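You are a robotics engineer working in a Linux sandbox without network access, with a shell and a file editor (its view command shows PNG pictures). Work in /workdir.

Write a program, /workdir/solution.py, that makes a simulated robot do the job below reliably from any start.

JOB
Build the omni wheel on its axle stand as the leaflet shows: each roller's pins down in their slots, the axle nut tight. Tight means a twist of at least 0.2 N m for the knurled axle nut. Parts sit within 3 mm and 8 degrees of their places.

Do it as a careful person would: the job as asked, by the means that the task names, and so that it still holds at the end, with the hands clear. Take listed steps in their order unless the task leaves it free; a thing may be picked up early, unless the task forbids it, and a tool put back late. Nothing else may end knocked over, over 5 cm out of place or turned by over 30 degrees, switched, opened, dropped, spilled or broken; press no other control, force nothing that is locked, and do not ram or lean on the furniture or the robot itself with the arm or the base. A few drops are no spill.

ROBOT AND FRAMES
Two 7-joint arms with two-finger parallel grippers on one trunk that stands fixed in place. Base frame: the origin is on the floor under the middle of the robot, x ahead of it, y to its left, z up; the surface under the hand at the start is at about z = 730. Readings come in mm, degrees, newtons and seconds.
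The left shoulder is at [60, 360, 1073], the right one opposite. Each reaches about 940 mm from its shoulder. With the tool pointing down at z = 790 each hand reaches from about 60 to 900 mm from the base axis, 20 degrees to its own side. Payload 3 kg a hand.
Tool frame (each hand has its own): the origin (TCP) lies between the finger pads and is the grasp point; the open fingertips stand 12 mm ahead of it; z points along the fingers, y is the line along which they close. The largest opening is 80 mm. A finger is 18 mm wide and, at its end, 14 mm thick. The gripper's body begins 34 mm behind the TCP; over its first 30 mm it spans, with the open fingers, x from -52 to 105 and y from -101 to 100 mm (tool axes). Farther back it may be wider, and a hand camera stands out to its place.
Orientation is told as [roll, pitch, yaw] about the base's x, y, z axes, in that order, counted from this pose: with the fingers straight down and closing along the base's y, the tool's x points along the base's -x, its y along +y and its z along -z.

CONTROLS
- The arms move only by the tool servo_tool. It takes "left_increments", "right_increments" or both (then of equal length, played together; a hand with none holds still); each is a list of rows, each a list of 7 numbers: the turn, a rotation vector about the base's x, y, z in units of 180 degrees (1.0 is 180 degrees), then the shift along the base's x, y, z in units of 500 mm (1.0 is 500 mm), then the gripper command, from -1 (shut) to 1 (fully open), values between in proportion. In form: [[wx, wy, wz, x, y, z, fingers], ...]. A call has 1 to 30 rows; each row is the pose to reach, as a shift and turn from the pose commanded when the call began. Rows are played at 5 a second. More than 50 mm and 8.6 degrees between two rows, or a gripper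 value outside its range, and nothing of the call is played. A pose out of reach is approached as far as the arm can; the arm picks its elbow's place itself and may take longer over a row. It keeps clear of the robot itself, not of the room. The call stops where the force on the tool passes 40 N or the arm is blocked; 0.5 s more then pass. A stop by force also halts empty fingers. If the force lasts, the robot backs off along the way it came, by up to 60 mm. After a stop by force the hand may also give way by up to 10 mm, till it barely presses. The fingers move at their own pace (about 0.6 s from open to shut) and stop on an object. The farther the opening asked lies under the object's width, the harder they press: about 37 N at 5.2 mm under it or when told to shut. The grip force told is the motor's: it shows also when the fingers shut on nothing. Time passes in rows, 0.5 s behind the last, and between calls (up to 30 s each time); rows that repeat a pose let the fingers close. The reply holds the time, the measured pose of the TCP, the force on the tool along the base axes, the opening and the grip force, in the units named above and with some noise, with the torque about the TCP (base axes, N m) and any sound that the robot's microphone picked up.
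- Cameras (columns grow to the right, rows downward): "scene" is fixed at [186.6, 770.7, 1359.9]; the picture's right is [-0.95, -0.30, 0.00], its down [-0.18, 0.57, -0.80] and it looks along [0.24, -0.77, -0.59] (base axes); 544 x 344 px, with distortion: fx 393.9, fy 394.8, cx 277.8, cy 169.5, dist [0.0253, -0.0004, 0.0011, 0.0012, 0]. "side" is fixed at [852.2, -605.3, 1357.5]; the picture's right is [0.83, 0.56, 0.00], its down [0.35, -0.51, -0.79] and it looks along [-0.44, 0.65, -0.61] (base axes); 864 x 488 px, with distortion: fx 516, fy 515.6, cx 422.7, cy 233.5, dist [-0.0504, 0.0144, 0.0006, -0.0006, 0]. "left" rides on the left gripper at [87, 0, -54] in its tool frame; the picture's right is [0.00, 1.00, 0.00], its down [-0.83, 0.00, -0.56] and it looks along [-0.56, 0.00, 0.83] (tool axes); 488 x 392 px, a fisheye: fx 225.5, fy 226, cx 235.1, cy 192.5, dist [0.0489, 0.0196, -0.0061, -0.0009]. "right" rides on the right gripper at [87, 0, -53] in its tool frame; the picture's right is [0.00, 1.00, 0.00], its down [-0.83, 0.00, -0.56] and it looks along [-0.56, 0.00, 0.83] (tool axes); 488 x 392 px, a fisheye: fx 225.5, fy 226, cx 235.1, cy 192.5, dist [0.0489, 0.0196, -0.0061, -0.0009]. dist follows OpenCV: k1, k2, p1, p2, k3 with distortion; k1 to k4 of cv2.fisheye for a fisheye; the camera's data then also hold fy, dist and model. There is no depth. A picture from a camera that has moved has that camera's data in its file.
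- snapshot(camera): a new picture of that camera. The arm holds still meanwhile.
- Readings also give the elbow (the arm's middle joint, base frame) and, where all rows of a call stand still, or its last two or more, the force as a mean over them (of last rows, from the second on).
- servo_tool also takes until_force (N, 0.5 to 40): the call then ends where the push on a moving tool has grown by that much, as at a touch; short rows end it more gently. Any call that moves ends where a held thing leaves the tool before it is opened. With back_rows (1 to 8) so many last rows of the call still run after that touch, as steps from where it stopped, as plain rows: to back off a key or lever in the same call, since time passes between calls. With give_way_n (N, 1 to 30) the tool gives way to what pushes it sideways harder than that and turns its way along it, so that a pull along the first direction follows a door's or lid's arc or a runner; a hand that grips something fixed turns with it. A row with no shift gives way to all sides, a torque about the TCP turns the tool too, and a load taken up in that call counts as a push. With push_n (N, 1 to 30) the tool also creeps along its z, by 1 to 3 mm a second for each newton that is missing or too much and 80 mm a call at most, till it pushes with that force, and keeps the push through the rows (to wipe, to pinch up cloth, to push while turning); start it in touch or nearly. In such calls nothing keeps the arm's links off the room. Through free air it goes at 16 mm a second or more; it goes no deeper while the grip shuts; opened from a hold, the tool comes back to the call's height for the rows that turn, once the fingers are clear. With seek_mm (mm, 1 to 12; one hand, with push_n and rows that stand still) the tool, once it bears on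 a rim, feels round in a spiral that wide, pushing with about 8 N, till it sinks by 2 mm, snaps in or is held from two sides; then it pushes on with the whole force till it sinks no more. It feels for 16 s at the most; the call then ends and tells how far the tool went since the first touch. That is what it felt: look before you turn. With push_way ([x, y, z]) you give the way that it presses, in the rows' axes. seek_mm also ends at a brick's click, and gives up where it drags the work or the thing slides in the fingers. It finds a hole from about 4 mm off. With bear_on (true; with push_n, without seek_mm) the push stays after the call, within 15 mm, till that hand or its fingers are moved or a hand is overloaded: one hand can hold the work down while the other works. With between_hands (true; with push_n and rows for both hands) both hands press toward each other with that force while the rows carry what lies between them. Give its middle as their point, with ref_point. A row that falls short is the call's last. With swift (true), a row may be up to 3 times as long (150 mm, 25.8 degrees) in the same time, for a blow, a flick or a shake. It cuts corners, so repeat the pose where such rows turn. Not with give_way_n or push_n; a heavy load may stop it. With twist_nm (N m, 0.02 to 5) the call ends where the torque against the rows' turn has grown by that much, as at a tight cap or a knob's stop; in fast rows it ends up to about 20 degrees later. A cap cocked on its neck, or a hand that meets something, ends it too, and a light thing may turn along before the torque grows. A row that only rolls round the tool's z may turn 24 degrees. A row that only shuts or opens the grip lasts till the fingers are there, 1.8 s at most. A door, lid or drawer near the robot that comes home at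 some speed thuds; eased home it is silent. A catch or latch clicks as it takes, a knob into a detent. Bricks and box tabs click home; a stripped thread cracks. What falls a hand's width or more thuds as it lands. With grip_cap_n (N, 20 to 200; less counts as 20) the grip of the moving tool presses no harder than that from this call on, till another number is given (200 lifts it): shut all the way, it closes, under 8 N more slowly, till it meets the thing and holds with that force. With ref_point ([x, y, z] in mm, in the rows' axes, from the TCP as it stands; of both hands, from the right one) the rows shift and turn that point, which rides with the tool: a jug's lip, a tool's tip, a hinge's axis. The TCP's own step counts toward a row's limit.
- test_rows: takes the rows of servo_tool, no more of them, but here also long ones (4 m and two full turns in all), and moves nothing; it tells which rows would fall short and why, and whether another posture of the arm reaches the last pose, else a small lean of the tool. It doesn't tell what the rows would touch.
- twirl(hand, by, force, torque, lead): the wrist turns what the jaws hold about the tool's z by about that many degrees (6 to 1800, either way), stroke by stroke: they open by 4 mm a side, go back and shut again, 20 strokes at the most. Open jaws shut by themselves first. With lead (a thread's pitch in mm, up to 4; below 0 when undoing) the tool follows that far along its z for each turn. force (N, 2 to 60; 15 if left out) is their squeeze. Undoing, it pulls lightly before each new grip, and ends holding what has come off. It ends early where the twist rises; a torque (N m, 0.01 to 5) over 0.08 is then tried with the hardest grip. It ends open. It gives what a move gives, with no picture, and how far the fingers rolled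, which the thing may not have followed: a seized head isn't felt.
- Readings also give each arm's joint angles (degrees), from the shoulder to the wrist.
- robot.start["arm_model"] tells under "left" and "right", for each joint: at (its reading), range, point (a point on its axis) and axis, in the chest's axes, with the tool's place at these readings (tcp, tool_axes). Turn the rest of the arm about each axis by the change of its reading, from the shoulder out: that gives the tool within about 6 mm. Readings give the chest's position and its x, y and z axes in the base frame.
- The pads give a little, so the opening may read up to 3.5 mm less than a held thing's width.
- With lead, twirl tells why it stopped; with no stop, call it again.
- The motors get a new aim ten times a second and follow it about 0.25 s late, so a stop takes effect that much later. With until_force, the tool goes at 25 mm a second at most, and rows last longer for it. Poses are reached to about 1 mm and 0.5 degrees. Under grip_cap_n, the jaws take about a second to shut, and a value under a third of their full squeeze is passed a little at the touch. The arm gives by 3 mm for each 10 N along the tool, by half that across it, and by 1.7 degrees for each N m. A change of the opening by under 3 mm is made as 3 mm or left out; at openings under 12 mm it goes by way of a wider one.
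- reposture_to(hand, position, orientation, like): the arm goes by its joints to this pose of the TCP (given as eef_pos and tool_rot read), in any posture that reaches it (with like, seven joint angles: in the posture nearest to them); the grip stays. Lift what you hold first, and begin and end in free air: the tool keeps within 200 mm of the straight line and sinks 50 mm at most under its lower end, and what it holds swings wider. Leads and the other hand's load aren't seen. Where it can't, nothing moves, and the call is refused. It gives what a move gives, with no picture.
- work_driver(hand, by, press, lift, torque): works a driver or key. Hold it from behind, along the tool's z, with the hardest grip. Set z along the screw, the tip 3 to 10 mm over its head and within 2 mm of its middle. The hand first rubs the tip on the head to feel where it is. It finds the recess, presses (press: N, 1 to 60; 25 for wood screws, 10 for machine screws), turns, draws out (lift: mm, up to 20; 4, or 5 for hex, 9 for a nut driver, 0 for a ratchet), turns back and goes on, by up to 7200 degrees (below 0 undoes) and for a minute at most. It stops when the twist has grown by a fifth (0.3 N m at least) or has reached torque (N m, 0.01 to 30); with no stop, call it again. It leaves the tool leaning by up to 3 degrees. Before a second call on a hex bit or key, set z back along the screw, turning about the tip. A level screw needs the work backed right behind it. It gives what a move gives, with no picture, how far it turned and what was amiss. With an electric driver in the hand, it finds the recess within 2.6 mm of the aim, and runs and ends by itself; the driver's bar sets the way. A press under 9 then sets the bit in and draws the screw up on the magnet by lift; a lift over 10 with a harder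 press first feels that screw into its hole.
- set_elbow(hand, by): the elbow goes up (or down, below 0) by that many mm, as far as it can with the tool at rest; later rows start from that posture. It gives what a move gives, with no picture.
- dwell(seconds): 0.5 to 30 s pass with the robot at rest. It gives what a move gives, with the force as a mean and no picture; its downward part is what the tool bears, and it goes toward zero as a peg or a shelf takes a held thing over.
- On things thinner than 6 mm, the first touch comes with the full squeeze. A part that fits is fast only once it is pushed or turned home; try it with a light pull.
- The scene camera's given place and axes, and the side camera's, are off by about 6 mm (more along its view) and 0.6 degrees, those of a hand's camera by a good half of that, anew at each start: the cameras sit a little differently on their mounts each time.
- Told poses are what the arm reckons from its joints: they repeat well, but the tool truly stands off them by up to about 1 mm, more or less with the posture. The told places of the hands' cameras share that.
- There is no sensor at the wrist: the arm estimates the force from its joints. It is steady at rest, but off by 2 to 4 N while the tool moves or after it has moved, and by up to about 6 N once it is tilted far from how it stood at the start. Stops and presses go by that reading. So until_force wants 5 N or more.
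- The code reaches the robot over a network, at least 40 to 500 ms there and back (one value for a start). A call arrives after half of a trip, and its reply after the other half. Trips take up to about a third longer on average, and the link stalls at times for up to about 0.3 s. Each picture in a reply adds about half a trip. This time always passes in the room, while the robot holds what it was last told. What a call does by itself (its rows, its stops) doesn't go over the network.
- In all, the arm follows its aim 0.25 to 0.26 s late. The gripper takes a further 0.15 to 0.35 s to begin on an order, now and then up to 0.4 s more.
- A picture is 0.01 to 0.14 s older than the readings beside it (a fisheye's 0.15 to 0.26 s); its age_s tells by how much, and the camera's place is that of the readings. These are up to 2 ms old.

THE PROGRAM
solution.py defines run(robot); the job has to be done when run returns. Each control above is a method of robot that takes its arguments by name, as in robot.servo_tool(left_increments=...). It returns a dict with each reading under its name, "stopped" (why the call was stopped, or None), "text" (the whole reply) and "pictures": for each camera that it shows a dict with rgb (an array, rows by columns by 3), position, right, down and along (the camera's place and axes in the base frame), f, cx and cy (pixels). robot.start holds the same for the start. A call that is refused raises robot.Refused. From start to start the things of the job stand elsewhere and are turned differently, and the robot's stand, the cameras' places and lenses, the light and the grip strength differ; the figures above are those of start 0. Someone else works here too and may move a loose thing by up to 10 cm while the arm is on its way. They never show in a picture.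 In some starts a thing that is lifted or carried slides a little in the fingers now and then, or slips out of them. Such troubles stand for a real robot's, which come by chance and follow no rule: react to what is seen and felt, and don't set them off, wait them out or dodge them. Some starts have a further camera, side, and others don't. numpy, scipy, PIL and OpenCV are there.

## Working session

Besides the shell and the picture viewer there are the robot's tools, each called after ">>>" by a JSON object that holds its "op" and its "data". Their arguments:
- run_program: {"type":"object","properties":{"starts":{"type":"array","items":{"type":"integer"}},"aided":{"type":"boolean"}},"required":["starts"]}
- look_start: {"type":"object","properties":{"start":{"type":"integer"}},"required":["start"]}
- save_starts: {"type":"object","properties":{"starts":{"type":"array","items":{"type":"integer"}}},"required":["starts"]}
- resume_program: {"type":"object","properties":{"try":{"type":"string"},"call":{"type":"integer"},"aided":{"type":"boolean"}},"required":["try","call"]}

Start 0 reads:
time_s: 0.0
left_eef_pos: [624.5, 157.7, 1059.4]
left_tool_rot: [0.0, 0.0, 0.0]
left_ft_force: [0.0, 0.0, 0.0]
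left_torque: [0.0, 0.0, 0.0]
left_finger_gap: 80.1
left_grasp_force: 0.0
left_joint angles: [12.3, 9.5, 7.8, 108.1, -1.5, 62.4, 20.7]
left_elbow: [186.9, 320.9, 1371.0]
right_eef_pos: [402.4, -328.0, 1008.8]
right_tool_rot: [0.0, 0.0, 0.0]
right_ft_force: [0.0, 0.0, 0.0]
right_torque: [0.0, 0.0, 0.0]
right_finger_gap: 80.1
right_grasp_force: 0.1
right_joint angles: [1.1, -32.4, 4.3, 159.9, 2.9, 52.5, 3.0]
right_elbow: [-39.9, -356.0, 1383.9]
chest position: [0.0, 0.1, 1072.9]
chest axes: [[1.0, 0.0004, 0.0], [-0.0004, 1.0, 0.0], [0.0, 0.0, 1.0]]
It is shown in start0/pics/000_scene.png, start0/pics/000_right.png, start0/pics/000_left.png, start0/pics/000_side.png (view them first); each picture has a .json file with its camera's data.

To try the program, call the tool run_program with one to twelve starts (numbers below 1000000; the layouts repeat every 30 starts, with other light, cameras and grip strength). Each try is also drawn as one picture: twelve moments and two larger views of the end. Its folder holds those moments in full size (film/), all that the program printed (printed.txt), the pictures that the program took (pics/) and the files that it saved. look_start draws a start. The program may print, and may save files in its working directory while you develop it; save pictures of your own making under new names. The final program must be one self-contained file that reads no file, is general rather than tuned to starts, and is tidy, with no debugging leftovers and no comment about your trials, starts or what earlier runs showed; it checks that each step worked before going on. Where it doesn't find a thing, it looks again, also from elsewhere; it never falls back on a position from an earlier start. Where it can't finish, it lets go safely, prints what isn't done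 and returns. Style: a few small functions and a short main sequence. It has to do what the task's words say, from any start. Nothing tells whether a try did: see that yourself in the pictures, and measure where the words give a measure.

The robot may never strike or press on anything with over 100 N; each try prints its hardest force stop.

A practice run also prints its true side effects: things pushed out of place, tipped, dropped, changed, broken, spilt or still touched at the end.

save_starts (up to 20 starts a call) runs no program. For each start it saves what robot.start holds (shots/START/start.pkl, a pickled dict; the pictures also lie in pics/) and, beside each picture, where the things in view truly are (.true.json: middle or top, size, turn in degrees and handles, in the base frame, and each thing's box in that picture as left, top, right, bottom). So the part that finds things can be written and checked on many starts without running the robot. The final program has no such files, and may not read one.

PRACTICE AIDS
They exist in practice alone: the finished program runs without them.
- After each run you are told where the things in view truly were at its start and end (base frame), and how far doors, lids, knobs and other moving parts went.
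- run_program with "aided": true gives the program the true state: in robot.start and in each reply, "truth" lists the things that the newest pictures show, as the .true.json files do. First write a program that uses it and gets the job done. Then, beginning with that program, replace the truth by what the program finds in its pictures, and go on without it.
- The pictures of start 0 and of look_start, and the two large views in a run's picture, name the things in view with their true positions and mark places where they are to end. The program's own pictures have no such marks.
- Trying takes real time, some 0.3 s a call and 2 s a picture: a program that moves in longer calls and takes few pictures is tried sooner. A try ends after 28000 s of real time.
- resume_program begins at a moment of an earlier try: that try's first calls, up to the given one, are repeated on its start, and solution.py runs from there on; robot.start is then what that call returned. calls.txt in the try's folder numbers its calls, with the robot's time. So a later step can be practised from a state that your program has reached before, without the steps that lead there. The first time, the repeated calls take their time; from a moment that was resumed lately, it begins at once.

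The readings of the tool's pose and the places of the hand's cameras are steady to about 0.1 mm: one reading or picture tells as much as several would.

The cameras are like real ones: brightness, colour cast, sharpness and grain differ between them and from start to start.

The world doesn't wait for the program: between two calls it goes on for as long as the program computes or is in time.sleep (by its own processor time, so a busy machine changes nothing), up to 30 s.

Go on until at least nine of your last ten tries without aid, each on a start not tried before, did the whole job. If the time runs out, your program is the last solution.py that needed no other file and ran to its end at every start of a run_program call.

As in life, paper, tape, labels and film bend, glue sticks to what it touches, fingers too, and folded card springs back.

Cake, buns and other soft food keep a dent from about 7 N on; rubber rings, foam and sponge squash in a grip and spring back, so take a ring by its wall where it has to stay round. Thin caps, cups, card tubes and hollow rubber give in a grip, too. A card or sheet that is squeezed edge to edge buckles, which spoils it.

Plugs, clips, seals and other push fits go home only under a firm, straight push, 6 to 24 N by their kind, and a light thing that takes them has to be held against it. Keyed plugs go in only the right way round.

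```bash
cd /workdir; ls -laR . | head -50; cat start0/pics/*.json; nproc; free -g; python3 -c "import cv2,scipy,numpy;print(cv2.__version__,scipy.__version__,numpy.__version__)"
```

```text
.:
total 16
drwxr-xr-x  4 agent agent 4096 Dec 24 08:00 .
drwxr-xr-x 22 root  root  4096 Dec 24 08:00 ..
drwxr-xr-x  2 agent agent 4096 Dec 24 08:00 pics
drwxr-xr-x  3 agent agent 4096 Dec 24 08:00 start0

./pics:
total 8
drwxr-xr-x 2 agent agent 4096 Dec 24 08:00 .
drwxr-xr-x 4 agent agent 4096 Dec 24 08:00 ..

./start0:
total 12
drwxr-xr-x 3 agent agent 4096 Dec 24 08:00 .
drwxr-xr-x 4 agent agent 4096 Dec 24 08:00 ..
drwxr-xr-x 2 agent agent 4096 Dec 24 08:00 pics

./start0/pics:
total 1436
drwxr-xr-x 2 agent agent   4096 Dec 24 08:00 .
drwxr-xr-x 3 agent agent   4096 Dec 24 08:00 ..
-rw-r--r-- 1 agent agent    272 Jan  1  1970 000_left.json
-rw-r--r-- 1 agent agent 314480 Jan  1  1970 000_left.png
-rw-r--r-- 1 agent agent    273 Jan  1  1970 000_right.json
-rw-r--r-- 1 agent agent 297664 Jan  1  1970 000_right.png
-rw-r--r-- 1 agent agent    275 Jan  1  1970 000_scene.json
-rw-r--r-- 1 agent agent 312222 Jan  1  1970 000_scene.png
-rw-r--r-- 1 agent agent    275 Jan  1  1970 000_side.json
-rw-r--r-- 1 agent agent 514861 Jan  1  1970 000_side.png
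{"position": [537.3, 157.2, 1111.6], "right": [-0.0002, 1.0, -0.0003], "down": [0.8261, 0.0003, 0.5635], "along": [0.5635, -0.0002, -0.8261], "f": 225.5, "cx": 235.1, "cy": 192.5, "fy": 226.0, "dist": [0.0489, 0.0196, -0.0061, -0.0009], "model": "fisheye", "age_s": 0.251}{"position": [315.0, -327.6, 1061.8], "right": [0.0006, 1.0, -0.0003], "down": [0.8258, -0.0003, 0.5639], "along": [0.5639, -0.0006, -0.8258], "f": 225.5, "cx": 235.1, "cy": 192.5, "fy": 226.0, "dist": [0.0489, 0.0196, -0.0061, -0.0009], "model": "fisheye", "age_s": 0.197}{"position": [186.6, 770.7, 1359.9], "right": [-0.9532, -0.3025, 0.0], "down": [-0.1798, 0.5666, -0.8041], "along": [0.2432, -0.7664, -0.5945], "f": 393.9, "cx": 277.8, "cy": 169.5, "fy": 394.8, "dist": [0.0253, -0.0004, 0.0011, 0.0012, 0], "model": "radial", "age_s": 0.074}{"position": [852.2, -605.3, 1357.5], "right": [0.8261, 0.5635, 0.0], "down": [0.3462, -0.5075, -0.7891], "along": [-0.4447, 0.6518, -0.6143], "f": 516.0, "cx": 422.7, "cy": 233.5, "fy": 515.6, "dist": [-0.0504, 0.0144, 0.0006, -0.0006, 0], "model": "radial", "age_s": 0.078}2
               total        used        free      shared  buff/cache   available
Mem:               3           0           3           0           0           3
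Swap:              0           0           0
4.12.0 1.16.1 2.3.5
```

View /workdir/start0/pics/000_scene.png

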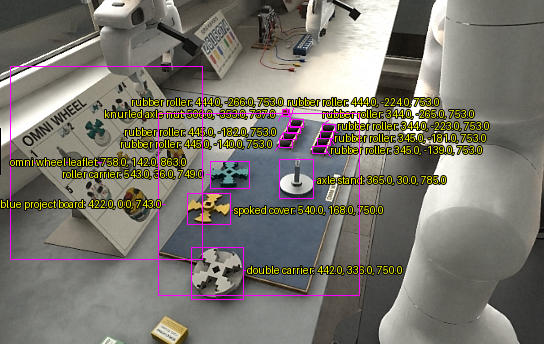

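View /workdir/start0/pics/000_right.png

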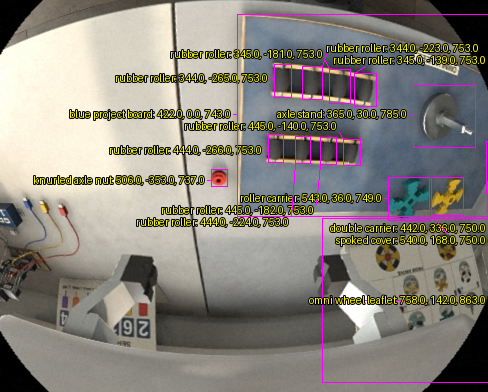

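View /workdir/start0/pics/000_left.png

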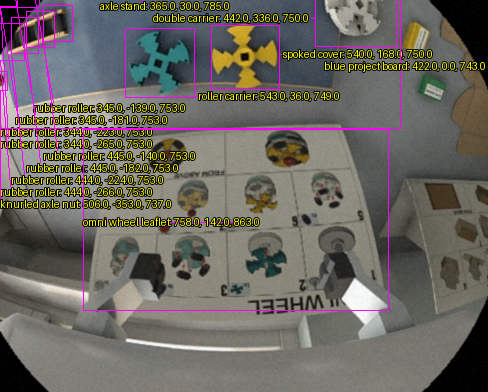

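View /workdir/start0/pics/000_side.png

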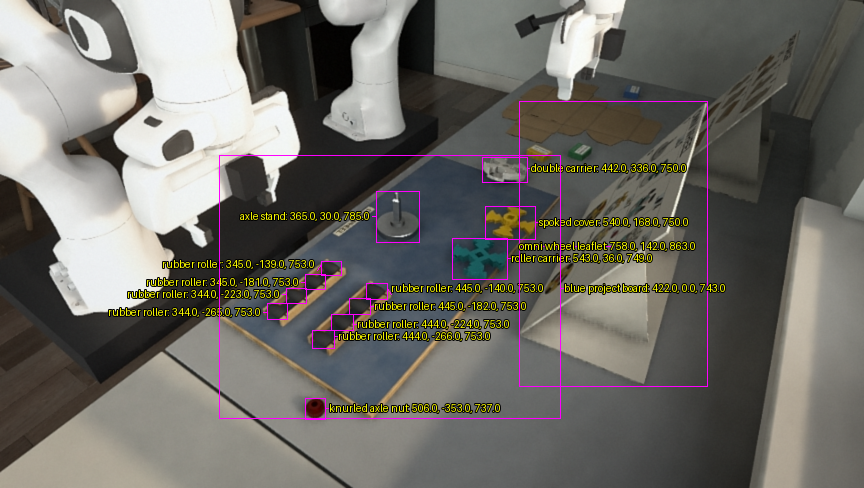

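>>> {"op": "save_starts", "data": {"starts": [0,1,2,3,4,5,6,7,8,9,10,11,12,13,14,15,16,17,18,19]}}

```text
shots/0: start.pkl, pics/000_scene.true.json, pics/000_right.true.json, pics/000_left.true.json, pics/000_side.true.json
shots/1: start.pkl, pics/000_scene.true.json, pics/000_right.true.json, pics/000_left.true.json, pics/000_side.true.json
shots/2: start.pkl, pics/000_scene.true.json, pics/000_right.true.json, pics/000_left.true.json, pics/000_side.true.json
shots/3: start.pkl, pics/000_scene.true.json, pics/000_right.true.json, pics/000_left.true.json, pics/000_side.true.json
shots/4: start.pkl, pics/000_scene.true.json, pics/000_right.true.json, pics/000_left.true.json, pics/000_side.true.json
shots/5: start.pkl, pics/000_scene.true.json, pics/000_right.true.json, pics/000_left.true.json, pics/000_side.true.json
shots/6: start.pkl, pics/000_scene.true.json, pics/000_right.true.json, pics/000_left.true.json, pics/000_side.true.json
shots/7: start.pkl, pics/000_scene.true.json, pics/000_right.true.json, pics/000_left.true.json, pics/000_side.true.json
shots/8: start.pkl, pics/000_scene.true.json, pics/000_right.true.json, pics/000_left.true.json, pics/000_side.true.json
shots/9: start.pkl, pics/000_scene.true.json, pics/000_right.true.json, pics/000_left.true.json, pics/000_side.true.json
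shots/10: start.pkl, pics/000_scene.true.json, pics/000_right.true.json, pics/000_left.true.json, pics/000_side.true.json
shots/11: start.pkl, pics/000_scene.true.json, pics/000_right.true.json, pics/000_left.true.json, pics/000_side.true.json
shots/12: start.pkl, pics/000_scene.true.json, pics/000_right.true.json, pics/000_left.true.json, pics/000_side.true.json
shots/13: start.pkl, pics/000_scene.true.json, pics/000_right.true.json, pics/000_left.true.json, pics/000_side.true.json
shots/14: start.pkl, pics/000_scene.true.json, pics/000_right.true.json, pics/000_left.true.json, pics/000_side.true.json
shots/15: start.pkl, pics/000_scene.true.json, pics/000_right.true.json, pics/000_left.true.json, pics/000_side.true.json
shots/16: start.pkl, pics/000_scene.true.json, pics/000_right.true.json, pics/000_left.true.json, pics/000_side.true.json
shots/17: start.pkl, pics/000_scene.true.json, pics/000_right.true.json, pics/000_left.true.json, pics/000_side.true.json
shots/18: start.pkl, pics/000_scene.true.json, pics/000_right.true.json, pics/000_left.true.json, pics/000_side.true.json
shots/19: start.pkl, pics/000_scene.true.json, pics/000_right.true.json, pics/000_left.true.json, pics/000_side.true.json
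```

>>> {"op": "look_start", "data": {"start": 1}}

```text
time_s: 0.0
left_eef_pos: [624.7, 172.6, 1066.6]
left_tool_rot: [0.0, 0.0, 0.0]
left_ft_force: [0.0, 0.0, 0.0]
left_torque: [0.0, 0.0, 0.0]
left_finger_gap: 79.9
left_grasp_force: 0.0
left_joint angles: [11.9, 8.3, 6.8, 108.6, -1.1, 63.1, 19.2]
left_elbow: [182.1, 323.9, 1374.0]
right_eef_pos: [490.2, -379.3, 1025.5]
right_tool_rot: [0.0, 0.0, 0.0]
right_ft_force: [0.0, 0.0, 0.0]
right_torque: [0.0, 0.0, 0.0]
right_finger_gap: 79.9
right_grasp_force: 0.3
right_joint angles: [-3.7, -16.9, 1.1, 144.2, 0.4, 52.8, -2.9]
right_elbow: [47.0, -358.1, 1398.9]
chest position: [-0.1, -0.1, 1072.8]
chest axes: [[1.0, 0.0004, 0.0], [-0.0004, 1.0, 0.0], [0.0, 0.0, 1.0]]
pictures: runs/002_start1/pics/000_scene.png, runs/002_start1/pics/000_right.png, runs/002_start1/pics/000_left.png, runs/002_start1/pics/000_side.png
```

>>> {"op": "save_starts", "data": {"starts": [20,21,22,23,24,25,26,27,28,29]}}

```text
shots/20: start.pkl, pics/000_scene.true.json, pics/000_right.true.json, pics/000_left.true.json, pics/000_side.true.json
shots/21: start.pkl, pics/000_scene.true.json, pics/000_right.true.json, pics/000_left.true.json, pics/000_side.true.json
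shots/22: start.pkl, pics/000_scene.true.json, pics/000_right.true.json, pics/000_left.true.json, pics/000_side.true.json
shots/23: start.pkl, pics/000_scene.true.json, pics/000_right.true.json, pics/000_left.true.json, pics/000_side.true.json
shots/24: start.pkl, pics/000_scene.true.json, pics/000_right.true.json, pics/000_left.true.json, pics/000_side.true.json
shots/25: start.pkl, pics/000_scene.true.json, pics/000_right.true.json, pics/000_left.true.json, pics/000_side.true.json
shots/26: start.pkl, pics/000_scene.true.json, pics/000_right.true.json, pics/000_left.true.json, pics/000_side.true.json
shots/27: start.pkl, pics/000_scene.true.json, pics/000_right.true.json, pics/000_left.true.json, pics/000_side.true.json
shots/28: start.pkl, pics/000_scene.true.json, pics/000_right.true.json, pics/000_left.true.json, pics/000_side.true.json
shots/29: start.pkl, pics/000_scene.true.json, pics/000_right.true.json, pics/000_left.true.json, pics/000_side.true.json
```

```bash
cd /workdir; ls shots/0/pics; cat shots/0/pics/000_scene.true.json; echo; python3 -c "
import pickle
d=pickle.load(open('shots/0/start.pkl','rb'))
for k,v in d.items():
    if k!='pictures': print(k,repr(v))
for k,v in d['pictures'].items(): print(k,{a:(b if a!='rgb' else b.shape) for a,b in v.items()})
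"
```

```text
000_left.json
000_left.png
000_left.true.json
000_right.json
000_right.png
000_right.true.json
000_scene.json
000_scene.png
000_scene.true.json
000_side.json
000_side.png
000_side.true.json
{"time_s": 0.0, "things": [{"name": "axle stand", "centre": [365.0, 30.0, 785.0], "size": [84.0, 84.0, 86.0], "yaw": 15.0, "tilt": 0, "foot_top_z": [742.0, 828.0], "box": [279, 159, 313, 198]}, {"name": "roller carrier", "centre": [543.0, 36.0, 749.0], "size": [92.0, 92.0, 14.0], "yaw": -116.0, "tilt": 0, "foot_top_z": [742.0, 756.0], "box": [210, 161, 249, 188]}, {"name": "double carrier", "centre": [442.0, 336.0, 750.0], "size": [97.0, 97.0, 21.0], "yaw": -45.0, "tilt": 11, "foot_top_z": [726.0, 773.0], "box": [191, 247, 243, 299]}, {"name": "spoked cover", "centre": [540.0, 168.0, 750.0], "size": [97.0, 97.0, 16.0], "yaw": -172.0, "tilt": 0, "foot_top_z": [742.0, 758.0], "box": [187, 193, 230, 224]}, {"name": "rubber roller", "centre": [345.0, -139.0, 753.0], "size": [20.0, 43.0, 20.0], "yaw": -91.0, "tilt": 11, "foot_top_z": [742.0, 765.0], "box": [312, 146, 326, 153]}, {"name": "rubber roller", "centre": [345.0, -181.0, 753.0], "size": [20.0, 43.0, 20.0], "yaw": -91.0, "tilt": 11, "foot_top_z": [742.0, 765.0], "box": [317, 138, 330, 145]}, {"name": "rubber roller", "centre": [344.0, -223.0, 753.0], "size": [20.0, 43.0, 20.0], "yaw": -91.0, "tilt": 11, "foot_top_z": [742.0, 765.0], "box": [320, 131, 333, 138]}, {"name": "rubber roller", "centre": [344.0, -265.0, 753.0], "size": [20.0, 43.0, 20.0], "yaw": -91.0, "tilt": 11, "foot_top_z": [742.0, 765.0], "box": [322, 124, 335, 131]}, {"name": "rubber roller", "centre": [445.0, -140.0, 753.0], "size": [20.0, 43.0, 20.0], "yaw": -91.0, "tilt": 11, "foot_top_z": [742.0, 765.0], "box": [279, 139, 292, 147]}, {"name": "rubber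 roller", "centre": [445.0, -182.0, 753.0], "size": [20.0, 43.0, 20.0], "yaw": -91.0, "tilt": 11, "foot_top_z": [742.0, 765.0], "box": [283, 132, 296, 139]}, {"name": "rubber roller", "centre": [444.0, -224.0, 753.0], "size": [20.0, 43.0, 20.0], "yaw": -91.0, "tilt": 11, "foot_top_z": [742.0, 765.0], "box": [287, 126, 300, 133]}, {"name": "rubber roller", "centre": [444.0, -266.0, 753.0], "size": [20.0, 43.0, 20.0], "yaw": -91.0, "tilt": 11, "foot_top_z": [742.0, 765.0], "box": [290, 119, 303, 127]}, {"name": "knurled axle nut", "centre": [506.0, -353.0, 737.0], "size": [26.0, 26.0, 15.0], "yaw": 58.0, "tilt": 180, "foot_top_z": [730.0, 745.0], "box": [282, 109, 289, 116]}, {"name": "omni wheel leaflet", "centre": [758.0, 142.0, 863.0], "size": [420.0, 193.0, 265.0], "yaw": -86.0, "tilt": 0, "foot_top_z": [730.0, 995.0], "box": [10, 66, 202, 259]}, {"name": "blue project board", "centre": [422.0, 0.0, 743.0], "size": [640.0, 320.0, 26.0], "yaw": -91.0, "tilt": 0, "foot_top_z": [730.0, 756.0], "box": [158, 113, 359, 295]}]}
stopped None
text 'time_s: 0.0\nleft_eef_pos: [624.5, 157.7, 1059.4]\nleft_tool_rot: [0.0, 0.0, 0.0]\nleft_ft_force: [0.0, 0.0, 0.0]\nleft_torque: [0.0, 0.0, 0.0]\nleft_finger_gap: 80.1\nleft_grasp_force: 0.0\nleft_joint angles: [12.3, 9.5, 7.8, 108.1, -1.5, 62.4, 20.7]\nleft_elbow: [186.9, 320.9, 1371.0]\nright_eef_pos: [402.4, -328.0, 1008.8]\nright_tool_rot: [0.0, 0.0, 0.0]\nright_ft_force: [0.0, 0.0, 0.0]\nright_torque: [0.0, 0.0, 0.0]\nright_finger_gap: 80.1\nright_grasp_force: 0.1\nright_joint angles: [1.1, -32.4, 4.3, 159.9, 2.9, 52.5, 3.0]\nright_elbow: [-39.9, -356.0, 1383.9]\nchest position: [0.0, 0.1, 1072.9]\nchest axes: [[1.0, 0.0004, 0.0], [-0.0004, 1.0, 0.0], [0.0, 0.0, 1.0]]'
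time_s 0.0
left_eef_pos [624.5, 157.7, 1059.4]
left_tool_rot [0.0, 0.0, 0.0]
left_ft_force [0.0, 0.0, 0.0]
left_torque [0.0, 0.0, 0.0]
left_finger_gap 80.1
left_grasp_force 0.0
left_joint angles [12.3, 9.5, 7.8, 108.1, -1.5, 62.4, 20.7]
left_elbow [186.9, 320.9, 1371.0]
right_eef_pos [402.4, -328.0, 1008.8]
right_tool_rot [0.0, 0.0, 0.0]
right_ft_force [0.0, 0.0, 0.0]
right_torque [0.0, 0.0, 0.0]
right_finger_gap 80.1
right_grasp_force 0.1
right_joint angles [1.1, -32.4, 4.3, 159.9, 2.9, 52.5, 3.0]
right_elbow [-39.9, -356.0, 1383.9]
chest position [0.0, 0.1, 1072.9]
chest axes [[1.0, 0.0004, 0.0], [-0.0004, 1.0, 0.0], [0.0, 0.0, 1.0]]
arm_model {'left': {'at': [12.31, 9.54, 7.84, 108.12, -1.46, 62.43, 20.73], 'range': [[-164.0, 164.0], [-99.0, 99.0], [-164.0, 164.0], [6.0, 174.0], [-164.0, 164.0], [-33.0, 179.0], [-209.0, 119.0]], 'point': [[60.0, 360.0, 0.0], [60.0, 360.0, 0.0], [111.2, 348.8, 311.6], [187.5, 320.7, 298.1], [542.4, 188.7, 193.5], [542.4, 188.7, 193.5], [624.7, 157.5, 86.5]], 'axis': [[0.0, 0.0, -1.0], [0.2132, 0.977, 0.0], [-0.1619, 0.0353, -0.9862], [0.3426, 0.9392, -0.0226], [-0.8292, 0.3137, 0.4627], [0.3538, 0.9353, 0.0], [-0.0002, 0.0, 1.0]], 'slides': [False, False, False, False, False, False, False], 'tcp': [624.7, 157.5, -13.5], 'tool_axes': [[-1.0, -0.0002, -0.0002], [-0.0002, 1.0, 0.0], [0.0002, 0.0, -1.0]]}, 'right': {'at': [1.14, -32.39, 4.35, 159.85, 2.93, 52.46, 3.05], 'range': [[-164.0, 164.0], [-99.0, 99.0], [-164.0, 164.0], [6.0, 174.0], [-164.0, 164.0], [-33.0, 179.0], [-209.0, 119.0]], 'point': [[60.0, -360.0, 0.0], [60.0, -360.0, 0.0], [-109.3, -363.4, 266.8], [-39.9, -355.7, 310.9], [314.2, -332.8, 142.5], [314.2, -332.8, 142.5], [402.1, -328.1, 35.6]], 'axis': [[0.0, 0.0, 1.0], [-0.0199, 0.9998, 0.0], [-0.5356, -0.0106, 0.8444], [-0.0838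, 0.9957, -0.0406], [0.7923, 0.0419, -0.6087], [-0.0528, 0.9986, 0.0], [0.0007, 0.0, -1.0]], 'slides': [False, False, False, False, False, False, False], 'tcp': [402.2, -328.1, -64.4], 'tool_axes': [[-1.0, 0.0004, -0.0007], [0.0004, 1.0, 0.0], [0.0007, 0.0, -1.0]]}}
scene {'position': array([ 186.6,  770.7, 1359.9]), 'right': array([-0.9532, -0.3025,  0.    ]), 'down': array([-0.1798,  0.5666, -0.8041]), 'along': array([ 0.2432, -0.7664, -0.5945]), 'f': 393.9, 'cx': 277.8, 'cy': 169.5, 'fy': 394.8, 'dist': array([ 0.0253, -0.0004,  0.0011,  0.0012,  0.    ]), 'model': 'radial', 'age_s': 0.074, 'rgb': (344, 544, 3)}
right {'position': array([ 315. , -327.6, 1061.8]), 'right': array([ 6.e-04,  1.e+00, -3.e-04]), 'down': array([ 8.258e-01, -3.000e-04,  5.639e-01]), 'along': array([ 5.639e-01, -6.000e-04, -8.258e-01]), 'f': 225.5, 'cx': 235.1, 'cy': 192.5, 'fy': 226.0, 'dist': array([ 0.0489,  0.0196, -0.0061, -0.0009]), 'model': 'fisheye', 'age_s': 0.197, 'rgb': (392, 488, 3)}
left {'position': array([ 537.3,  157.2, 1111.6]), 'right': array([-2.e-04,  1.e+00, -3.e-04]), 'down': array([8.261e-01, 3.000e-04, 5.635e-01]), 'along': array([ 5.635e-01, -2.000e-04, -8.261e-01]), 'f': 225.5, 'cx': 235.1, 'cy': 192.5, 'fy': 226.0, 'dist': array([ 0.0489,  0.0196, -0.0061, -0.0009]), 'model': 'fisheye', 'age_s': 0.251, 'rgb': (392, 488, 3)}
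side {'position': array([ 852.2, -605.3, 1357.5]), 'right': array([0.8261, 0.5635, 0.    ]), 'down': array([ 0.3462, -0.5075, -0.7891]), 'along': array([-0.4447,  0.6518, -0.6143]), 'f': 516.0, 'cx': 422.7, 'cy': 233.5, 'fy': 515.6, 'dist': array([-0.0504,  0.0144,  0.0006, -0.0006,  0.    ]), 'model': 'radial', 'age_s': 0.078, 'rgb': (488, 864, 3)}
```

```bash
cd /workdir; cat > tab.py <<'E'
import json,glob,pickle
for s in range(30):
    T={}
    for f in glob.glob(f'shots/{s}/pics/*.true.json'):
        for t in json.load(open(f))['things']:
            T[(t['name'],tuple(t['centre']))]=t
    d=pickle.load(open(f'shots/{s}/start.pkl','rb'))
    print('== start',s,d['left_eef_pos'],d['right_eef_pos'],d['chest position'],list(d['pictures']), d['pictures']['left']['f'],d['pictures']['left']['rgb'].shape)
    rs=[]
    for (n,c),t in sorted(T.items()):
        if n=='rubber roller': rs.append((t['centre'],t['yaw'],t['tilt'])); sz=t['size']
        else: print('  ',n,t['centre'],t['size'],t['yaw'],t['tilt'],t['foot_top_z'],{k:v for k,v in t.items() if k not in('name','centre','size','yaw','tilt','foot_top_z','box')} or '')
    print('   rollers',len(rs),sz,rs[0],rs[-1])
E
python3 tab.py
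```

```text
== start 0 [624.5, 157.7, 1059.4] [402.4, -328.0, 1008.8] [0.0, 0.1, 1072.9] ['scene', 'right', 'left', 'side'] 225.5 (392, 488, 3)
   axle stand [365.0, 30.0, 785.0] [84.0, 84.0, 86.0] 15.0 0 [742.0, 828.0] 
   blue project board [422.0, 0.0, 743.0] [640.0, 320.0, 26.0] -91.0 0 [730.0, 756.0] 
   double carrier [442.0, 336.0, 750.0] [97.0, 97.0, 21.0] -45.0 11 [726.0, 773.0] 
   knurled axle nut [506.0, -353.0, 737.0] [26.0, 26.0, 15.0] 58.0 180 [730.0, 745.0] 
   omni wheel leaflet [758.0, 142.0, 863.0] [420.0, 193.0, 265.0] -86.0 0 [730.0, 995.0] 
   roller carrier [543.0, 36.0, 749.0] [92.0, 92.0, 14.0] -116.0 0 [742.0, 756.0] 
   spoked cover [540.0, 168.0, 750.0] [97.0, 97.0, 16.0] -172.0 0 [742.0, 758.0] 
   rollers 8 [20.0, 43.0, 20.0] ([344.0, -265.0, 753.0], -91.0, 11) ([445.0, -140.0, 753.0], -91.0, 11)
== start 1 [624.7, 172.6, 1066.6] [490.2, -379.3, 1025.5] [-0.1, -0.1, 1072.8] ['scene', 'right', 'left', 'side'] 225.5 (392, 488, 3)
   axle stand [466.0, -21.0, 785.0] [84.0, 84.0, 86.0] -31.0 0 [742.0, 828.0] 
   blue project board [594.0, 9.0, 743.0] [640.0, 320.0, 26.0] -90.0 0 [730.0, 756.0] 
   double carrier [670.0, 296.0, 752.0] [97.0, 97.0, 21.0] 53.0 0 [742.0, 763.0] 
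   knurled axle nut [606.0, -350.0, 737.0] [26.0, 26.0, 15.0] -54.0 0 [730.0, 745.0] 
   omni wheel leaflet [913.0, -61.0, 863.0] [420.0, 193.0, 265.0] -91.0 0 [730.0, 995.0] 
   roller carrier [496.0, 293.0, 749.0] [92.0, 92.0, 14.0] 76.0 0 [742.0, 756.0] 
   servo horn pack [620.0, 470.0, 738.0] [50.0, 36.0, 17.0] -12.0 0 [730.0, 747.0] 
   spoked cover [697.0, 138.0, 750.0] [97.0, 97.0, 16.0] 53.0 0 [742.0, 758.0] 
   rollers 8 [20.0, 43.0, 20.0] ([517.0, -257.0, 753.0], -90.0, 11) ([618.0, -131.0, 753.0], -90.0, 11)
== start 2 [394.2, 388.2, 1006.8] [663.0, -17.2, 1079.7] [-0.2, 0.1, 1073.0] ['scene', 'right', 'left', 'side'] 225.5 (392, 488, 3)
   axle stand [343.0, 326.0, 785.0] [84.0, 84.0, 86.0] 10.0 0 [742.0, 828.0] Traceback (most recent call last):
  File "/workdir/tab.py", line 12, in <module>
    else: print('  ',n,t['centre'],t['size'],t['yaw'],t['tilt'],t['foot_top_z'],{k:v for k,v in t.items() if k not in('name','centre','size','yaw','tilt','foot_top_z','box')} or '')
                                   ~^^^^^^^^
KeyError: 'size'
```

```bash
cd /workdir; cat > tab.py <<'E'
import json,glob,pickle
for s in range(30):
    T={}
    for f in glob.glob(f'shots/{s}/pics/*.true.json'):
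        for t in json.load(open(f))['things']:
            T[(t['name'],tuple(t.get('centre',[0])))]=t
    d=pickle.load(open(f'shots/{s}/start.pkl','rb'))
    print('== start',s,d['left_eef_pos'],d['right_eef_pos'],list(d['pictures'])[3:], d['pictures']['left']['f'],d['pictures']['left']['rgb'].shape)
    rs=[]
    I=lambda v:[int(x) for x in v]
    o=[]
    for (n,c),t in sorted(T.items()):
        if 'size' not in t: o.append(str({k:v for k,v in t.items() if k!='box'})); continue
        if n=='rubber roller': rs.append((I(t['centre']),t['yaw'],t['tilt'])); sz=t['size']
        else: o.append(f"{n[:14]} {I(t['centre'])} {I(t['size']) if s<3 or n not in ('axle stand','double carrier','roller carrier','spoked cover','knurled axle nut','omni wheel leaflet','blue project board') or I(t['size']) not in ([84,84,86],[640,320,26],[97,97,21],[26,26,15],[420,193,265],[92,92,14],[97,97,16]) else ''} y{t['yaw']:.0f} t{t['tilt']}")
    print('  ','; '.join(o))
    print('   rollers',len(rs),sz,rs[0],rs[-1])
E
python3 tab.py
```

```text
== start 0 [624.5, 157.7, 1059.4] [402.4, -328.0, 1008.8] ['side'] 225.5 (392, 488, 3)
   axle stand [365, 30, 785] [84, 84, 86] y15 t0; blue project b [422, 0, 743] [640, 320, 26] y-91 t0; double carrier [442, 336, 750] [97, 97, 21] y-45 t11; knurled axle n [506, -353, 737] [26, 26, 15] y58 t180; omni wheel lea [758, 142, 863] [420, 193, 265] y-86 t0; roller carrier [543, 36, 749] [92, 92, 14] y-116 t0; spoked cover [540, 168, 750] [97, 97, 16] y-172 t0
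   rollers 8 [20.0, 43.0, 20.0] ([344, -265, 753], -91.0, 11) ([445, -140, 753], -91.0, 11)
== start 1 [624.7, 172.6, 1066.6] [490.2, -379.3, 1025.5] ['side'] 225.5 (392, 488, 3)
   axle stand [466, -21, 785] [84, 84, 86] y-31 t0; blue project b [594, 9, 743] [640, 320, 26] y-90 t0; double carrier [670, 296, 752] [97, 97, 21] y53 t0; knurled axle n [606, -350, 737] [26, 26, 15] y-54 t0; omni wheel lea [913, -61, 863] [420, 193, 265] y-91 t0; roller carrier [496, 293, 749] [92, 92, 14] y76 t0; servo horn pac [620, 470, 738] [50, 36, 17] y-12 t0; spoked cover [697, 138, 750] [97, 97, 16] y53 t0
   rollers 8 [20.0, 43.0, 20.0] ([517, -257, 753], -90.0, 11) ([618, -131, 753], -90.0, 11)
== start 2 [394.2, 388.2, 1006.8] [663.0, -17.2, 1079.7] ['side'] 225.5 (392, 488, 3)
   axle stand [343, 326, 785] [84, 84, 86] y10 t0; {'name': 'brown mailer right inner wall', 'centre': [447.0, 666.0, 731.0], 'handles': [[447.0, 643.0, 731.0]], 'moves': 'turns', 'axis': [-1.0, 0.0, 0.0], 'pivot': [447.0, 697.0, 731.0], 'now': 0.0, 'shut_open': [90.0, 0.0]}; double carrier [478, 400, 752] [97, 97, 21] y-170 t0; knurled axle n [635, 181, 749] [26, 26, 15] y-147 t0; omni wheel lea [791, 221, 863] [420, 193, 265] y-92 t0; roller carrier [491, 197, 749] [92, 92, 14] y172 t0; servo horn pac [520, 570, 738] [50, 36, 17] y-12 t0; spoked cover [610, 298, 750] [97, 97, 16] y-84 t0
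   rollers 8 [20.0, 43.0, 20.0] ([402, -178, 753], -90.0, 11) ([503, -52, 753], -90.0, 11)
== start 3 [568.6, 285.1, 1063.0] [564.1, -208.5, 1094.2] ['side'] 225.5 (392, 488, 3)
   axle stand [286, 54, 785]  y-162 t0; blue project b [433, 89, 743]  y-91 t0; double carrier [418, 431, 749]  y-74 t10; knurled axle n [422, 18, 749]  y-21 t0; omni wheel lea [778, 73, 863]  y-93 t0; roller carrier [344, 184, 749]  y-91 t0; servo horn pac [470, 570, 738] [50, 36, 17] y-12 t0; spoked cover [564, 146, 750]  y-102 t0
   rollers 8 [20.0, 43.0, 20.0] ([351, -175, 753], -91.0, 11) ([454, -52, 753], -91.0, 11)
== start 4 [613.3, 252.0, 992.2] [562.5, -271.4, 988.7] ['side'] 225.5 (392, 488, 3)
   axle stand [583, 54, 785]  y148 t0; blue project b [521, 48, 743]  y-91 t0; double carrier [577, 358, 752]  y162 t0; knurled axle n [492, -122, 749]  y78 t0; omni wheel lea [867, 138, 863]  y-85 t0; roller carrier [431, 87, 749]  y164 t0; servo horn pac [570, 570, 738] [50, 36, 17] y-12 t0; spoked cover [442, 322, 750]  y89 t0
   rollers 8 [20.0, 43.0, 20.0] ([440, -216, 753], -91.0, 11) ([543, -93, 753], -91.0, 11)
== start 5 [608.5, 140.0, 1036.5] [511.0, -371.5, 1065.6] ['side'] 225.5 (392, 488, 3)
   axle stand [653, -169, 785]  y-38 t0; blue project b [522, 16, 743]  y-90 t0; double carrier [578, 294, 752]  y-89 t0; knurled axle n [680, -46, 749]  y45 t0; omni wheel lea [874, 100, 863]  y-84 t0; roller carrier [390, -43, 749]  y15 t0; spoked cover [581, 116, 750]  y22 t0
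   rollers 8 [20.0, 43.0, 20.0] ([448, -167, 753], -90.0, 11) ([549, -208, 753], -90.0, 11)
== start 6 [633.5, 140.1, 1026.1] [574.7, -280.0, 989.0] ['side'] 225.5 (392, 488, 3)
   axle stand [437, 3, 785]  y120 t0; blue project b [524, -24, 743]  y-88 t0; double carrier [620, 236, 752]  y178 t0; knurled axle n [437, -111, 749]  y150 t0; omni wheel lea [849, -51, 863]  y-99 t0; roller carrier [383, 133, 749]  y3 t0; servo horn pac [570, 420, 738] [50, 36, 17] y-12 t0; spoked cover [475, 275, 750]  y50 t0
   rollers 8 [20.0, 43.0, 20.0] ([453, -167, 753], -88.0, 11) ([557, -290, 753], -88.0, 11)
== start 7 [482.1, 198.6, 1077.3] [628.5, -180.6, 998.3] ['side'] 225.5 (392, 488, 3)
   axle stand [493, 64, 785]  y-42 t0; blue project b [527, 107, 743]  y-92 t0; double carrier [600, 418, 752]  y-122 t0; knurled axle n [604, 122, 749]  y25 t0; omni wheel lea [822, 56, 863]  y-88 t0; roller carrier [520, 220, 749]  y-162 t0; spoked cover [647, 212, 750]  y-82 t0
   rollers 8 [20.0, 43.0, 20.0] ([445, -157, 753], -92.0, 11) ([548, -34, 753], -92.0, 11)
== start 8 [457.0, 260.6, 990.6] [583.5, -175.8, 1082.6] ['side'] 225.5 (392, 488, 3)
   axle stand [599, 26, 785]  y161 t0; blue project b [502, 83, 743]  y-88 t0; double carrier [411, 404, 752]  y66 t14; knurled axle n [400, 22, 749]  y160 t0; omni wheel lea [833, 116, 863]  y-81 t0; roller carrier [443, 246, 749]  y1 t0; servo horn pac [520, 570, 738] [50, 36, 17] y-12 t0; spoked cover [611, 272, 750]  y172 t0
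   rollers 8 [20.0, 43.0, 20.0] ([432, -60, 753], -88.0, 11) ([536, -182, 753], -88.0, 11)
== start 9 [485.1, 375.0, 1024.7] [508.6, -113.0, 1041.5] ['side'] 225.5 (392, 488, 3)
   axle stand [614, 275, 785]  y137 t0; blue project b [490, 82, 743]  y-91 t0; boxed gyro boa [600, 635, 738] [54, 38, 17] y-96 t0; double carrier [584, 89, 752]  y-90 t0; knurled axle n [337, -10, 749]  y116 t0; roller carrier [490, 352, 749]  y9 t0; servo horn pac [520, 570, 738] [50, 36, 17] y-12 t0; spoked cover [384, 209, 750]  y-143 t0
   rollers 8 [20.0, 43.0, 20.0] ([411, -183, 753], -91.0, 11) ([513, -58, 753], -91.0, 11)
== start 10 [494.2, 223.2, 1004.7] [608.3, -262.6, 993.4] ['side'] 225.5 (392, 488, 3)
   axle stand [384, -12, 785]  y2 t0; blue project b [425, 51, 743]  y-87 t0; double carrier [428, 333, 752]  y-45 t0; knurled axle n [471, 141, 749]  y-119 t0; omni wheel lea [771, 125, 863]  y-89 t0; roller carrier [282, 104, 749]  y58 t0; servo horn pac [470, 520, 738] [50, 36, 17] y-12 t0; spoked cover [563, 72, 750]  y-96 t0
   rollers 8 [20.0, 43.0, 20.0] ([357, -93, 753], -87.0, 11) ([462, -214, 753], -87.0, 11)
== start 11 [629.6, 258.2, 1012.4] [629.9, -253.8, 1077.6] ['side'] 225.5 (392, 488, 3)
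   axle stand [589, -125, 785]  y-94 t0; blue project b [470, 121, 743]  y-91 t0; double carrier [460, 418, 752]  y48 t0; knurled axle n [299, 241, 743]  y89 t90; omni wheel lea [813, 180, 863]  y-97 t0; roller carrier [470, 272, 749]  y41 t0; spoked cover [605, 197, 750]  y13 t0
   rollers 8 [20.0, 43.0, 20.0] ([390, -144, 753], -91.0, 11) ([493, -20, 753], -91.0, 11)
== start 12 [646.6, 241.6, 988.7] [488.1, -274.0, 1032.3] ['side'] 225.5 (392, 488, 3)
   axle stand [498, 15, 785]  y42 t0; blue project b [466, 20, 743]  y-89 t0; double carrier [373, 242, 752]  y-64 t0; knurled axle n [646, 68, 737]  y71 t0; omni wheel lea [831, 54, 863]  y-101 t0; roller carrier [360, 51, 749]  y-39 t0; servo horn pac [520, 520, 738] [50, 36, 17] y-12 t0; spoked cover [541, 209, 750]  y117 t0
   rollers 8 [20.0, 43.0, 20.0] ([393, -164, 753], -89.0, 11) ([494, -205, 753], -89.0, 11)
== start 13 [446.3, 277.3, 1022.9] [573.5, -166.0, 1072.8] ['side'] 225.5 (392, 488, 3)
   axle stand [511, 99, 785]  y67 t0; blue project b [569, 65, 743]  y-91 t0; double carrier [464, 242, 752]  y109 t0; knurled axle n [426, 0, 749]  y-176 t0; roller carrier [704, 67, 749]  y-109 t0; servo horn pac [620, 520, 738] [50, 36, 17] y-12 t0; spoked cover [709, 264, 750]  y15 t0
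   rollers 8 [20.0, 43.0, 20.0] ([489, -200, 753], -91.0, 11) ([591, -76, 753], -91.0, 11)
== start 14 [406.5, 59.9, 1078.4] [497.8, -352.3, 1000.8] ['side'] 225.5 (392, 488, 3)
   axle stand [694, -138, 785]  y-21 t0; blue project b [565, -28, 743]  y-89 t0; double carrier [530, 318, 748]  y-85 t10; knurled axle n [643, -386, 737]  y-178 t0; roller carrier [417, 141, 749]  y-87 t0; spoked cover [689, 181, 750]  y101 t0
   rollers 8 [20.0, 43.0, 20.0] ([492, -169, 753], -89.0, 11) ([594, -294, 753], -89.0, 11)
== start 15 [485.4, 8.9, 1092.1] [358.4, -387.3, 1026.2] ['side'] 225.5 (392, 488, 3)
   axle stand [712, -270, 785]  y88 t0; blue project b [572, -62, 743]  y-91 t0; double carrier [652, 140, 752]  y95 t0; knurled axle n [536, -389, 743]  y-6 t68; roller carrier [654, -52, 749]  y-102 t0; spoked cover [488, -41, 750]  y-96 t0
   rollers 8 [20.0, 43.0, 20.0] ([493, -327, 753], -91.0, 11) ([595, -202, 753], -91.0, 11)
== start 16 [584.4, 205.4, 998.0] [629.2, -198.1, 1014.2] ['side'] 225.5 (392, 488, 3)
   axle stand [408, 133, 785]  y-179 t0; blue project b [483, 138, 743]  y-94 t0; double carrier [516, 386, 752]  y50 t0; knurled axle n [399, -235, 737]  y-90 t0; omni wheel lea [817, 81, 863]  y-86 t0; roller carrier [348, 253, 749]  y-171 t0; spoked cover [580, 180, 750]  y-154 t0
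   rollers 8 [20.0, 43.0, 20.0] ([390, -122, 753], -94.0, 11) ([498, -3, 753], -94.0, 11)
== start 17 [459.7, 242.8, 1040.2] [607.2, -180.1, 1018.2] ['side'] 225.5 (392, 488, 3)
   axle stand [545, 86, 785]  y167 t0; blue project b [485, 72, 743]  y-91 t0; double carrier [461, 407, 750]  y135 t11; knurled axle n [635, -64, 749]  y-9 t0; omni wheel lea [800, 109, 863]  y-85 t0; roller carrier [378, 183, 749]  y28 t0; servo horn pac [520, 520, 738] [50, 36, 17] y-12 t0; spoked cover [524, 228, 750]  y-172 t0
   rollers 8 [20.0, 43.0, 20.0] ([407, -193, 753], -91.0, 11) ([508, -68, 753], -91.0, 11)
== start 18 [507.0, 222.5, 991.8] [624.0, -135.8, 1075.4] ['side'] 225.5 (392, 488, 3)
   axle stand [560, 52, 785]  y29 t0; blue project b [576, 104, 743]  y-90 t0; double carrier [694, 109, 752]  y-105 t0; knurled axle n [406, 142, 741]  y124 t31; omni wheel lea [912, 150, 863]  y-103 t0; roller carrier [603, 395, 749]  y-159 t0; spoked cover [443, 290, 750]  y-134 t0
   rollers 8 [20.0, 43.0, 20.0] ([499, -162, 753], -90.0, 11) ([600, -37, 753], -90.0, 11)
== start 19 [541.8, 157.9, 1094.5] [537.6, -332.1, 990.1] ['side'] 225.5 (392, 488, 3)
   axle stand [340, 67, 785]  y-110 t0; blue project b [441, 89, 743]  y-89 t0; double carrier [377, 417, 751]  y104 t13; knurled axle n [273, -60, 740]  y-92 t23; omni wheel lea [762, 24, 863]  y-98 t0; red plug [584, -660, 735] [15, 11, 37] y90 t90; roller carrier [297, 269, 749]  y63 t0; spoked cover [565, -10, 750]  y7 t0
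   rollers 8 [20.0, 43.0, 20.0] ([368, -52, 753], -89.0, 11) ([470, -135, 753], -89.0, 11)
== start 20 [571.3, 305.0, 1037.0] [495.1, -183.4, 1093.7] ['side'] 225.5 (392, 488, 3)
   axle stand [294, 102, 785]  y-172 t0; blue project b [427, 140, 743]  y-91 t0; double carrier [519, 306, 752]  y-152 t0; knurled axle n [500, -117, 749]  y14 t0; omni wheel lea [708, 131, 863]  y-90 t0; roller carrier [363, 253, 749]  y173 t0; servo horn pac [470, 570, 738] [50, 36, 17] y-12 t0; spoked cover [503, 152, 750]  y-174 t0
   rollers 8 [20.0, 43.0, 20.0] ([349, -125, 753], -91.0, 11) ([451, 0, 753], -91.0, 11)
== start 21 [474.9, 206.5, 1049.4] [626.1, -159.1, 1004.3] ['side'] 225.5 (392, 488, 3)
   axle stand [460, 81, 785]  y77 t0; blue project b [431, 89, 743]  y-90 t0; double carrier [363, 408, 752]  y-26 t0; knurled axle n [578, 139, 749]  y-100 t0; omni wheel lea [742, 156, 863]  y-86 t0; roller carrier [327, 75, 749]  y-46 t0; servo horn pac [470, 520, 738] [50, 36, 17] y-12 t0; spoked cover [396, 225, 750]  y-53 t0
   rollers 8 [20.0, 43.0, 20.0] ([355, -177, 753], -90.0, 11) ([455, -51, 753], -90.0, 11)
== start 22 [461.8, 225.6, 989.9] [647.5, -186.4, 1002.1] ['side'] 225.5 (392, 488, 3)
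   axle stand [421, 23, 785]  y-107 t0; blue project b [430, 53, 743]  y-87 t0; double carrier [356, 297, 752]  y91 t0; knurled axle n [358, 159, 749]  y-155 t0; omni wheel lea [738, 110, 863]  y-95 t0; roller carrier [292, 51, 749]  y-174 t0; servo horn pac [470, 470, 738] [50, 36, 17] y-12 t0; spoked cover [530, 165, 750]  y124 t0
   rollers 8 [20.0, 43.0, 20.0] ([361, -91, 753], -87.0, 11) ([466, -212, 753], -87.0, 11)
== start 23 [599.5, 334.1, 1051.5] [527.1, -150.5, 1012.6] ['side'] 225.5 (392, 488, 3)
   axle stand [359, 42, 785]  y-32 t0; blue project b [427, 99, 743]  y-91 t0; double carrier [557, 210, 752]  y-93 t0; knurled axle n [344, 145, 749]  y-146 t0; omni wheel lea [760, 210, 863]  y-100 t0; roller carrier [355, 236, 749]  y-83 t0; servo horn pac [470, 620, 738] [50, 36, 17] y-12 t0; spoked cover [511, 65, 750]  y-96 t0
   rollers 8 [20.0, 43.0, 20.0] ([345, -165, 753], -91.0, 11) ([448, -42, 753], -91.0, 11)
== start 24 [529.8, 219.3, 1059.5] [520.7, -251.5, 1009.2] ['side'] 225.5 (392, 488, 3)
   axle stand [266, -27, 785]  y-94 t0; blue project b [418, 20, 743]  y-90 t0; double carrier [417, 365, 748]  y81 t10; knurled axle n [377, 244, 749]  y-14 t0; omni wheel lea [735, 17, 863]  y-90 t0; roller carrier [540, 245, 749]  y-3 t0; servo horn pac [470, 470, 738] [50, 36, 17] y-12 t0; spoked cover [554, -42, 750]  y-171 t0
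   rollers 8 [20.0, 43.0, 20.0] ([343, -163, 753], -90.0, 11) ([444, -204, 753], -90.0, 11)
== start 25 [665.6, 195.7, 1077.1] [585.6, -343.3, 1045.6] ['side'] 225.5 (392, 488, 3)
   axle stand [390, -25, 785]  y-6 t0; blue project b [518, 3, 743]  y-90 t0; double carrier [544, 329, 751]  y70 t13; knurled axle n [653, -133, 749]  y-21 t0; omni wheel lea [872, -63, 863]  y-90 t0; roller carrier [583, -31, 749]  y12 t0; servo horn pac [570, 470, 738] [50, 36, 17] y-12 t0; spoked cover [642, 160, 750]  y171 t0
   rollers 8 [20.0, 43.0, 20.0] ([444, -180, 753], -90.0, 11) ([545, -221, 753], -90.0, 11)
== start 26 [572.0, 249.8, 1040.5] [522.0, -250.3, 1087.5] ['side'] 225.5 (392, 488, 3)
   axle stand [600, 51, 785]  y175 t0; blue project b [584, 78, 743]  y-90 t0; double carrier [546, 419, 749]  y-85 t10; knurled axle n [474, -4, 749]  y166 t0; omni wheel lea [891, 136, 863]  y-83 t0; roller carrier [470, 230, 749]  y17 t0; servo horn pac [620, 520, 738] [50, 36, 17] y-12 t0; spoked cover [651, 286, 750]  y-111 t0
   rollers 8 [20.0, 43.0, 20.0] ([507, -188, 753], -90.0, 11) ([608, -63, 753], -90.0, 11)
== start 27 [543.8, 31.1, 1046.5] [532.6, -371.5, 1061.7] ['side'] 225.5 (392, 488, 3)
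   axle stand [562, -2, 785]  y163 t0; blue project b [427, -62, 743]  y-92 t0; double carrier [482, 210, 752]  y105 t0; knurled axle n [553, -250, 749]  y-68 t0; omni wheel lea [775, -57, 863]  y-100 t0; roller carrier [301, 50, 749]  y-168 t0; spoked cover [295, -87, 750]  y-102 t0
   rollers 8 [20.0, 43.0, 20.0] ([342, -325, 753], -92.0, 11) ([447, -203, 753], -92.0, 11)
== start 28 [620.2, 210.7, 986.9] [549.8, -398.8, 1021.0] ['side'] 225.5 (392, 488, 3)
   axle stand [396, -6, 785]  y102 t0; blue project b [427, 49, 743]  y-91 t0; double carrier [467, 391, 749]  y-53 t10; knurled axle n [266, -159, 749]  y125 t0; omni wheel lea [756, 193, 863]  y-88 t0; red plug [584, -610, 735] [15, 11, 37] y90 t90; roller carrier [326, 156, 749]  y-15 t0; spoked cover [539, 133, 750]  y-25 t0
   rollers 8 [20.0, 43.0, 20.0] ([346, -215, 753], -91.0, 11) ([449, -92, 753], -91.0, 11)
== start 29 [557.7, 400.9, 1048.0] [680.9, -154.2, 1060.2] ['side'] 225.5 (392, 488, 3)
   axle stand [511, 156, 785]  y143 t0; blue project b [574, 165, 743]  y-91 t0; {'name': 'brown mailer right inner wall', 'centre': [547.0, 666.0, 731.0], 'handles': [[547.0, 643.0, 731.0]], 'moves': 'turns', 'axis': [-1.0, 0.0, 0.0], 'pivot': [547.0, 697.0, 731.0], 'now': 0.0, 'shut_open': [90.0, 0.0]}; double carrier [530, 461, 752]  y17 t0; knurled axle n [429, 45, 749]  y-126 t0; roller carrier [646, 165, 749]  y67 t0; servo horn pac [620, 570, 738] [50, 36, 17] y-12 t0; spoked cover [677, 426, 750]  y-40 t0
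   rollers 8 [20.0, 43.0, 20.0] ([493, -100, 753], -91.0, 11) ([596, 24, 753], -91.0, 11)
```

```bash
cd /workdir; mkdir -p v; cat > mont.py <<'E'
import sys,cv2,numpy as np
def mont(files,out,cols,scale=1.0):
    ims=[cv2.imread(f) if isinstance(f,str) else f for f in files]
    ims=[cv2.resize(i,None,fx=scale,fy=scale,interpolation=cv2.INTER_CUBIC if scale>1 else cv2.INTER_AREA) for i in ims]
    h=max(i.shape[0] for i in ims);w=max(i.shape[1] for i in ims)
    rows=(len(ims)+cols-1)//cols
    M=np.zeros((rows*h,cols*w,3),np.uint8)
    for k,i in enumerate(ims):
        M[k//cols*h:k//cols*h+i.shape[0],k%cols*w:k%cols*w+i.shape[1]]=i
    cv2.imwrite(out,M)
if __name__=='__main__':
    mont(sys.argv[4:],sys.argv[1],int(sys.argv[2]),float(sys.argv[3]))
E
python3 mont.py v/a.jpg 3 0.75 shots/{1,2,3,5,11,15,18,19,27}/pics/000_side.png; python3 mont.py v/b.jpg 4 1 shots/{1,2,3,5,11,15}/pics/000_{left,right}.png
```

```text
(no output)
```

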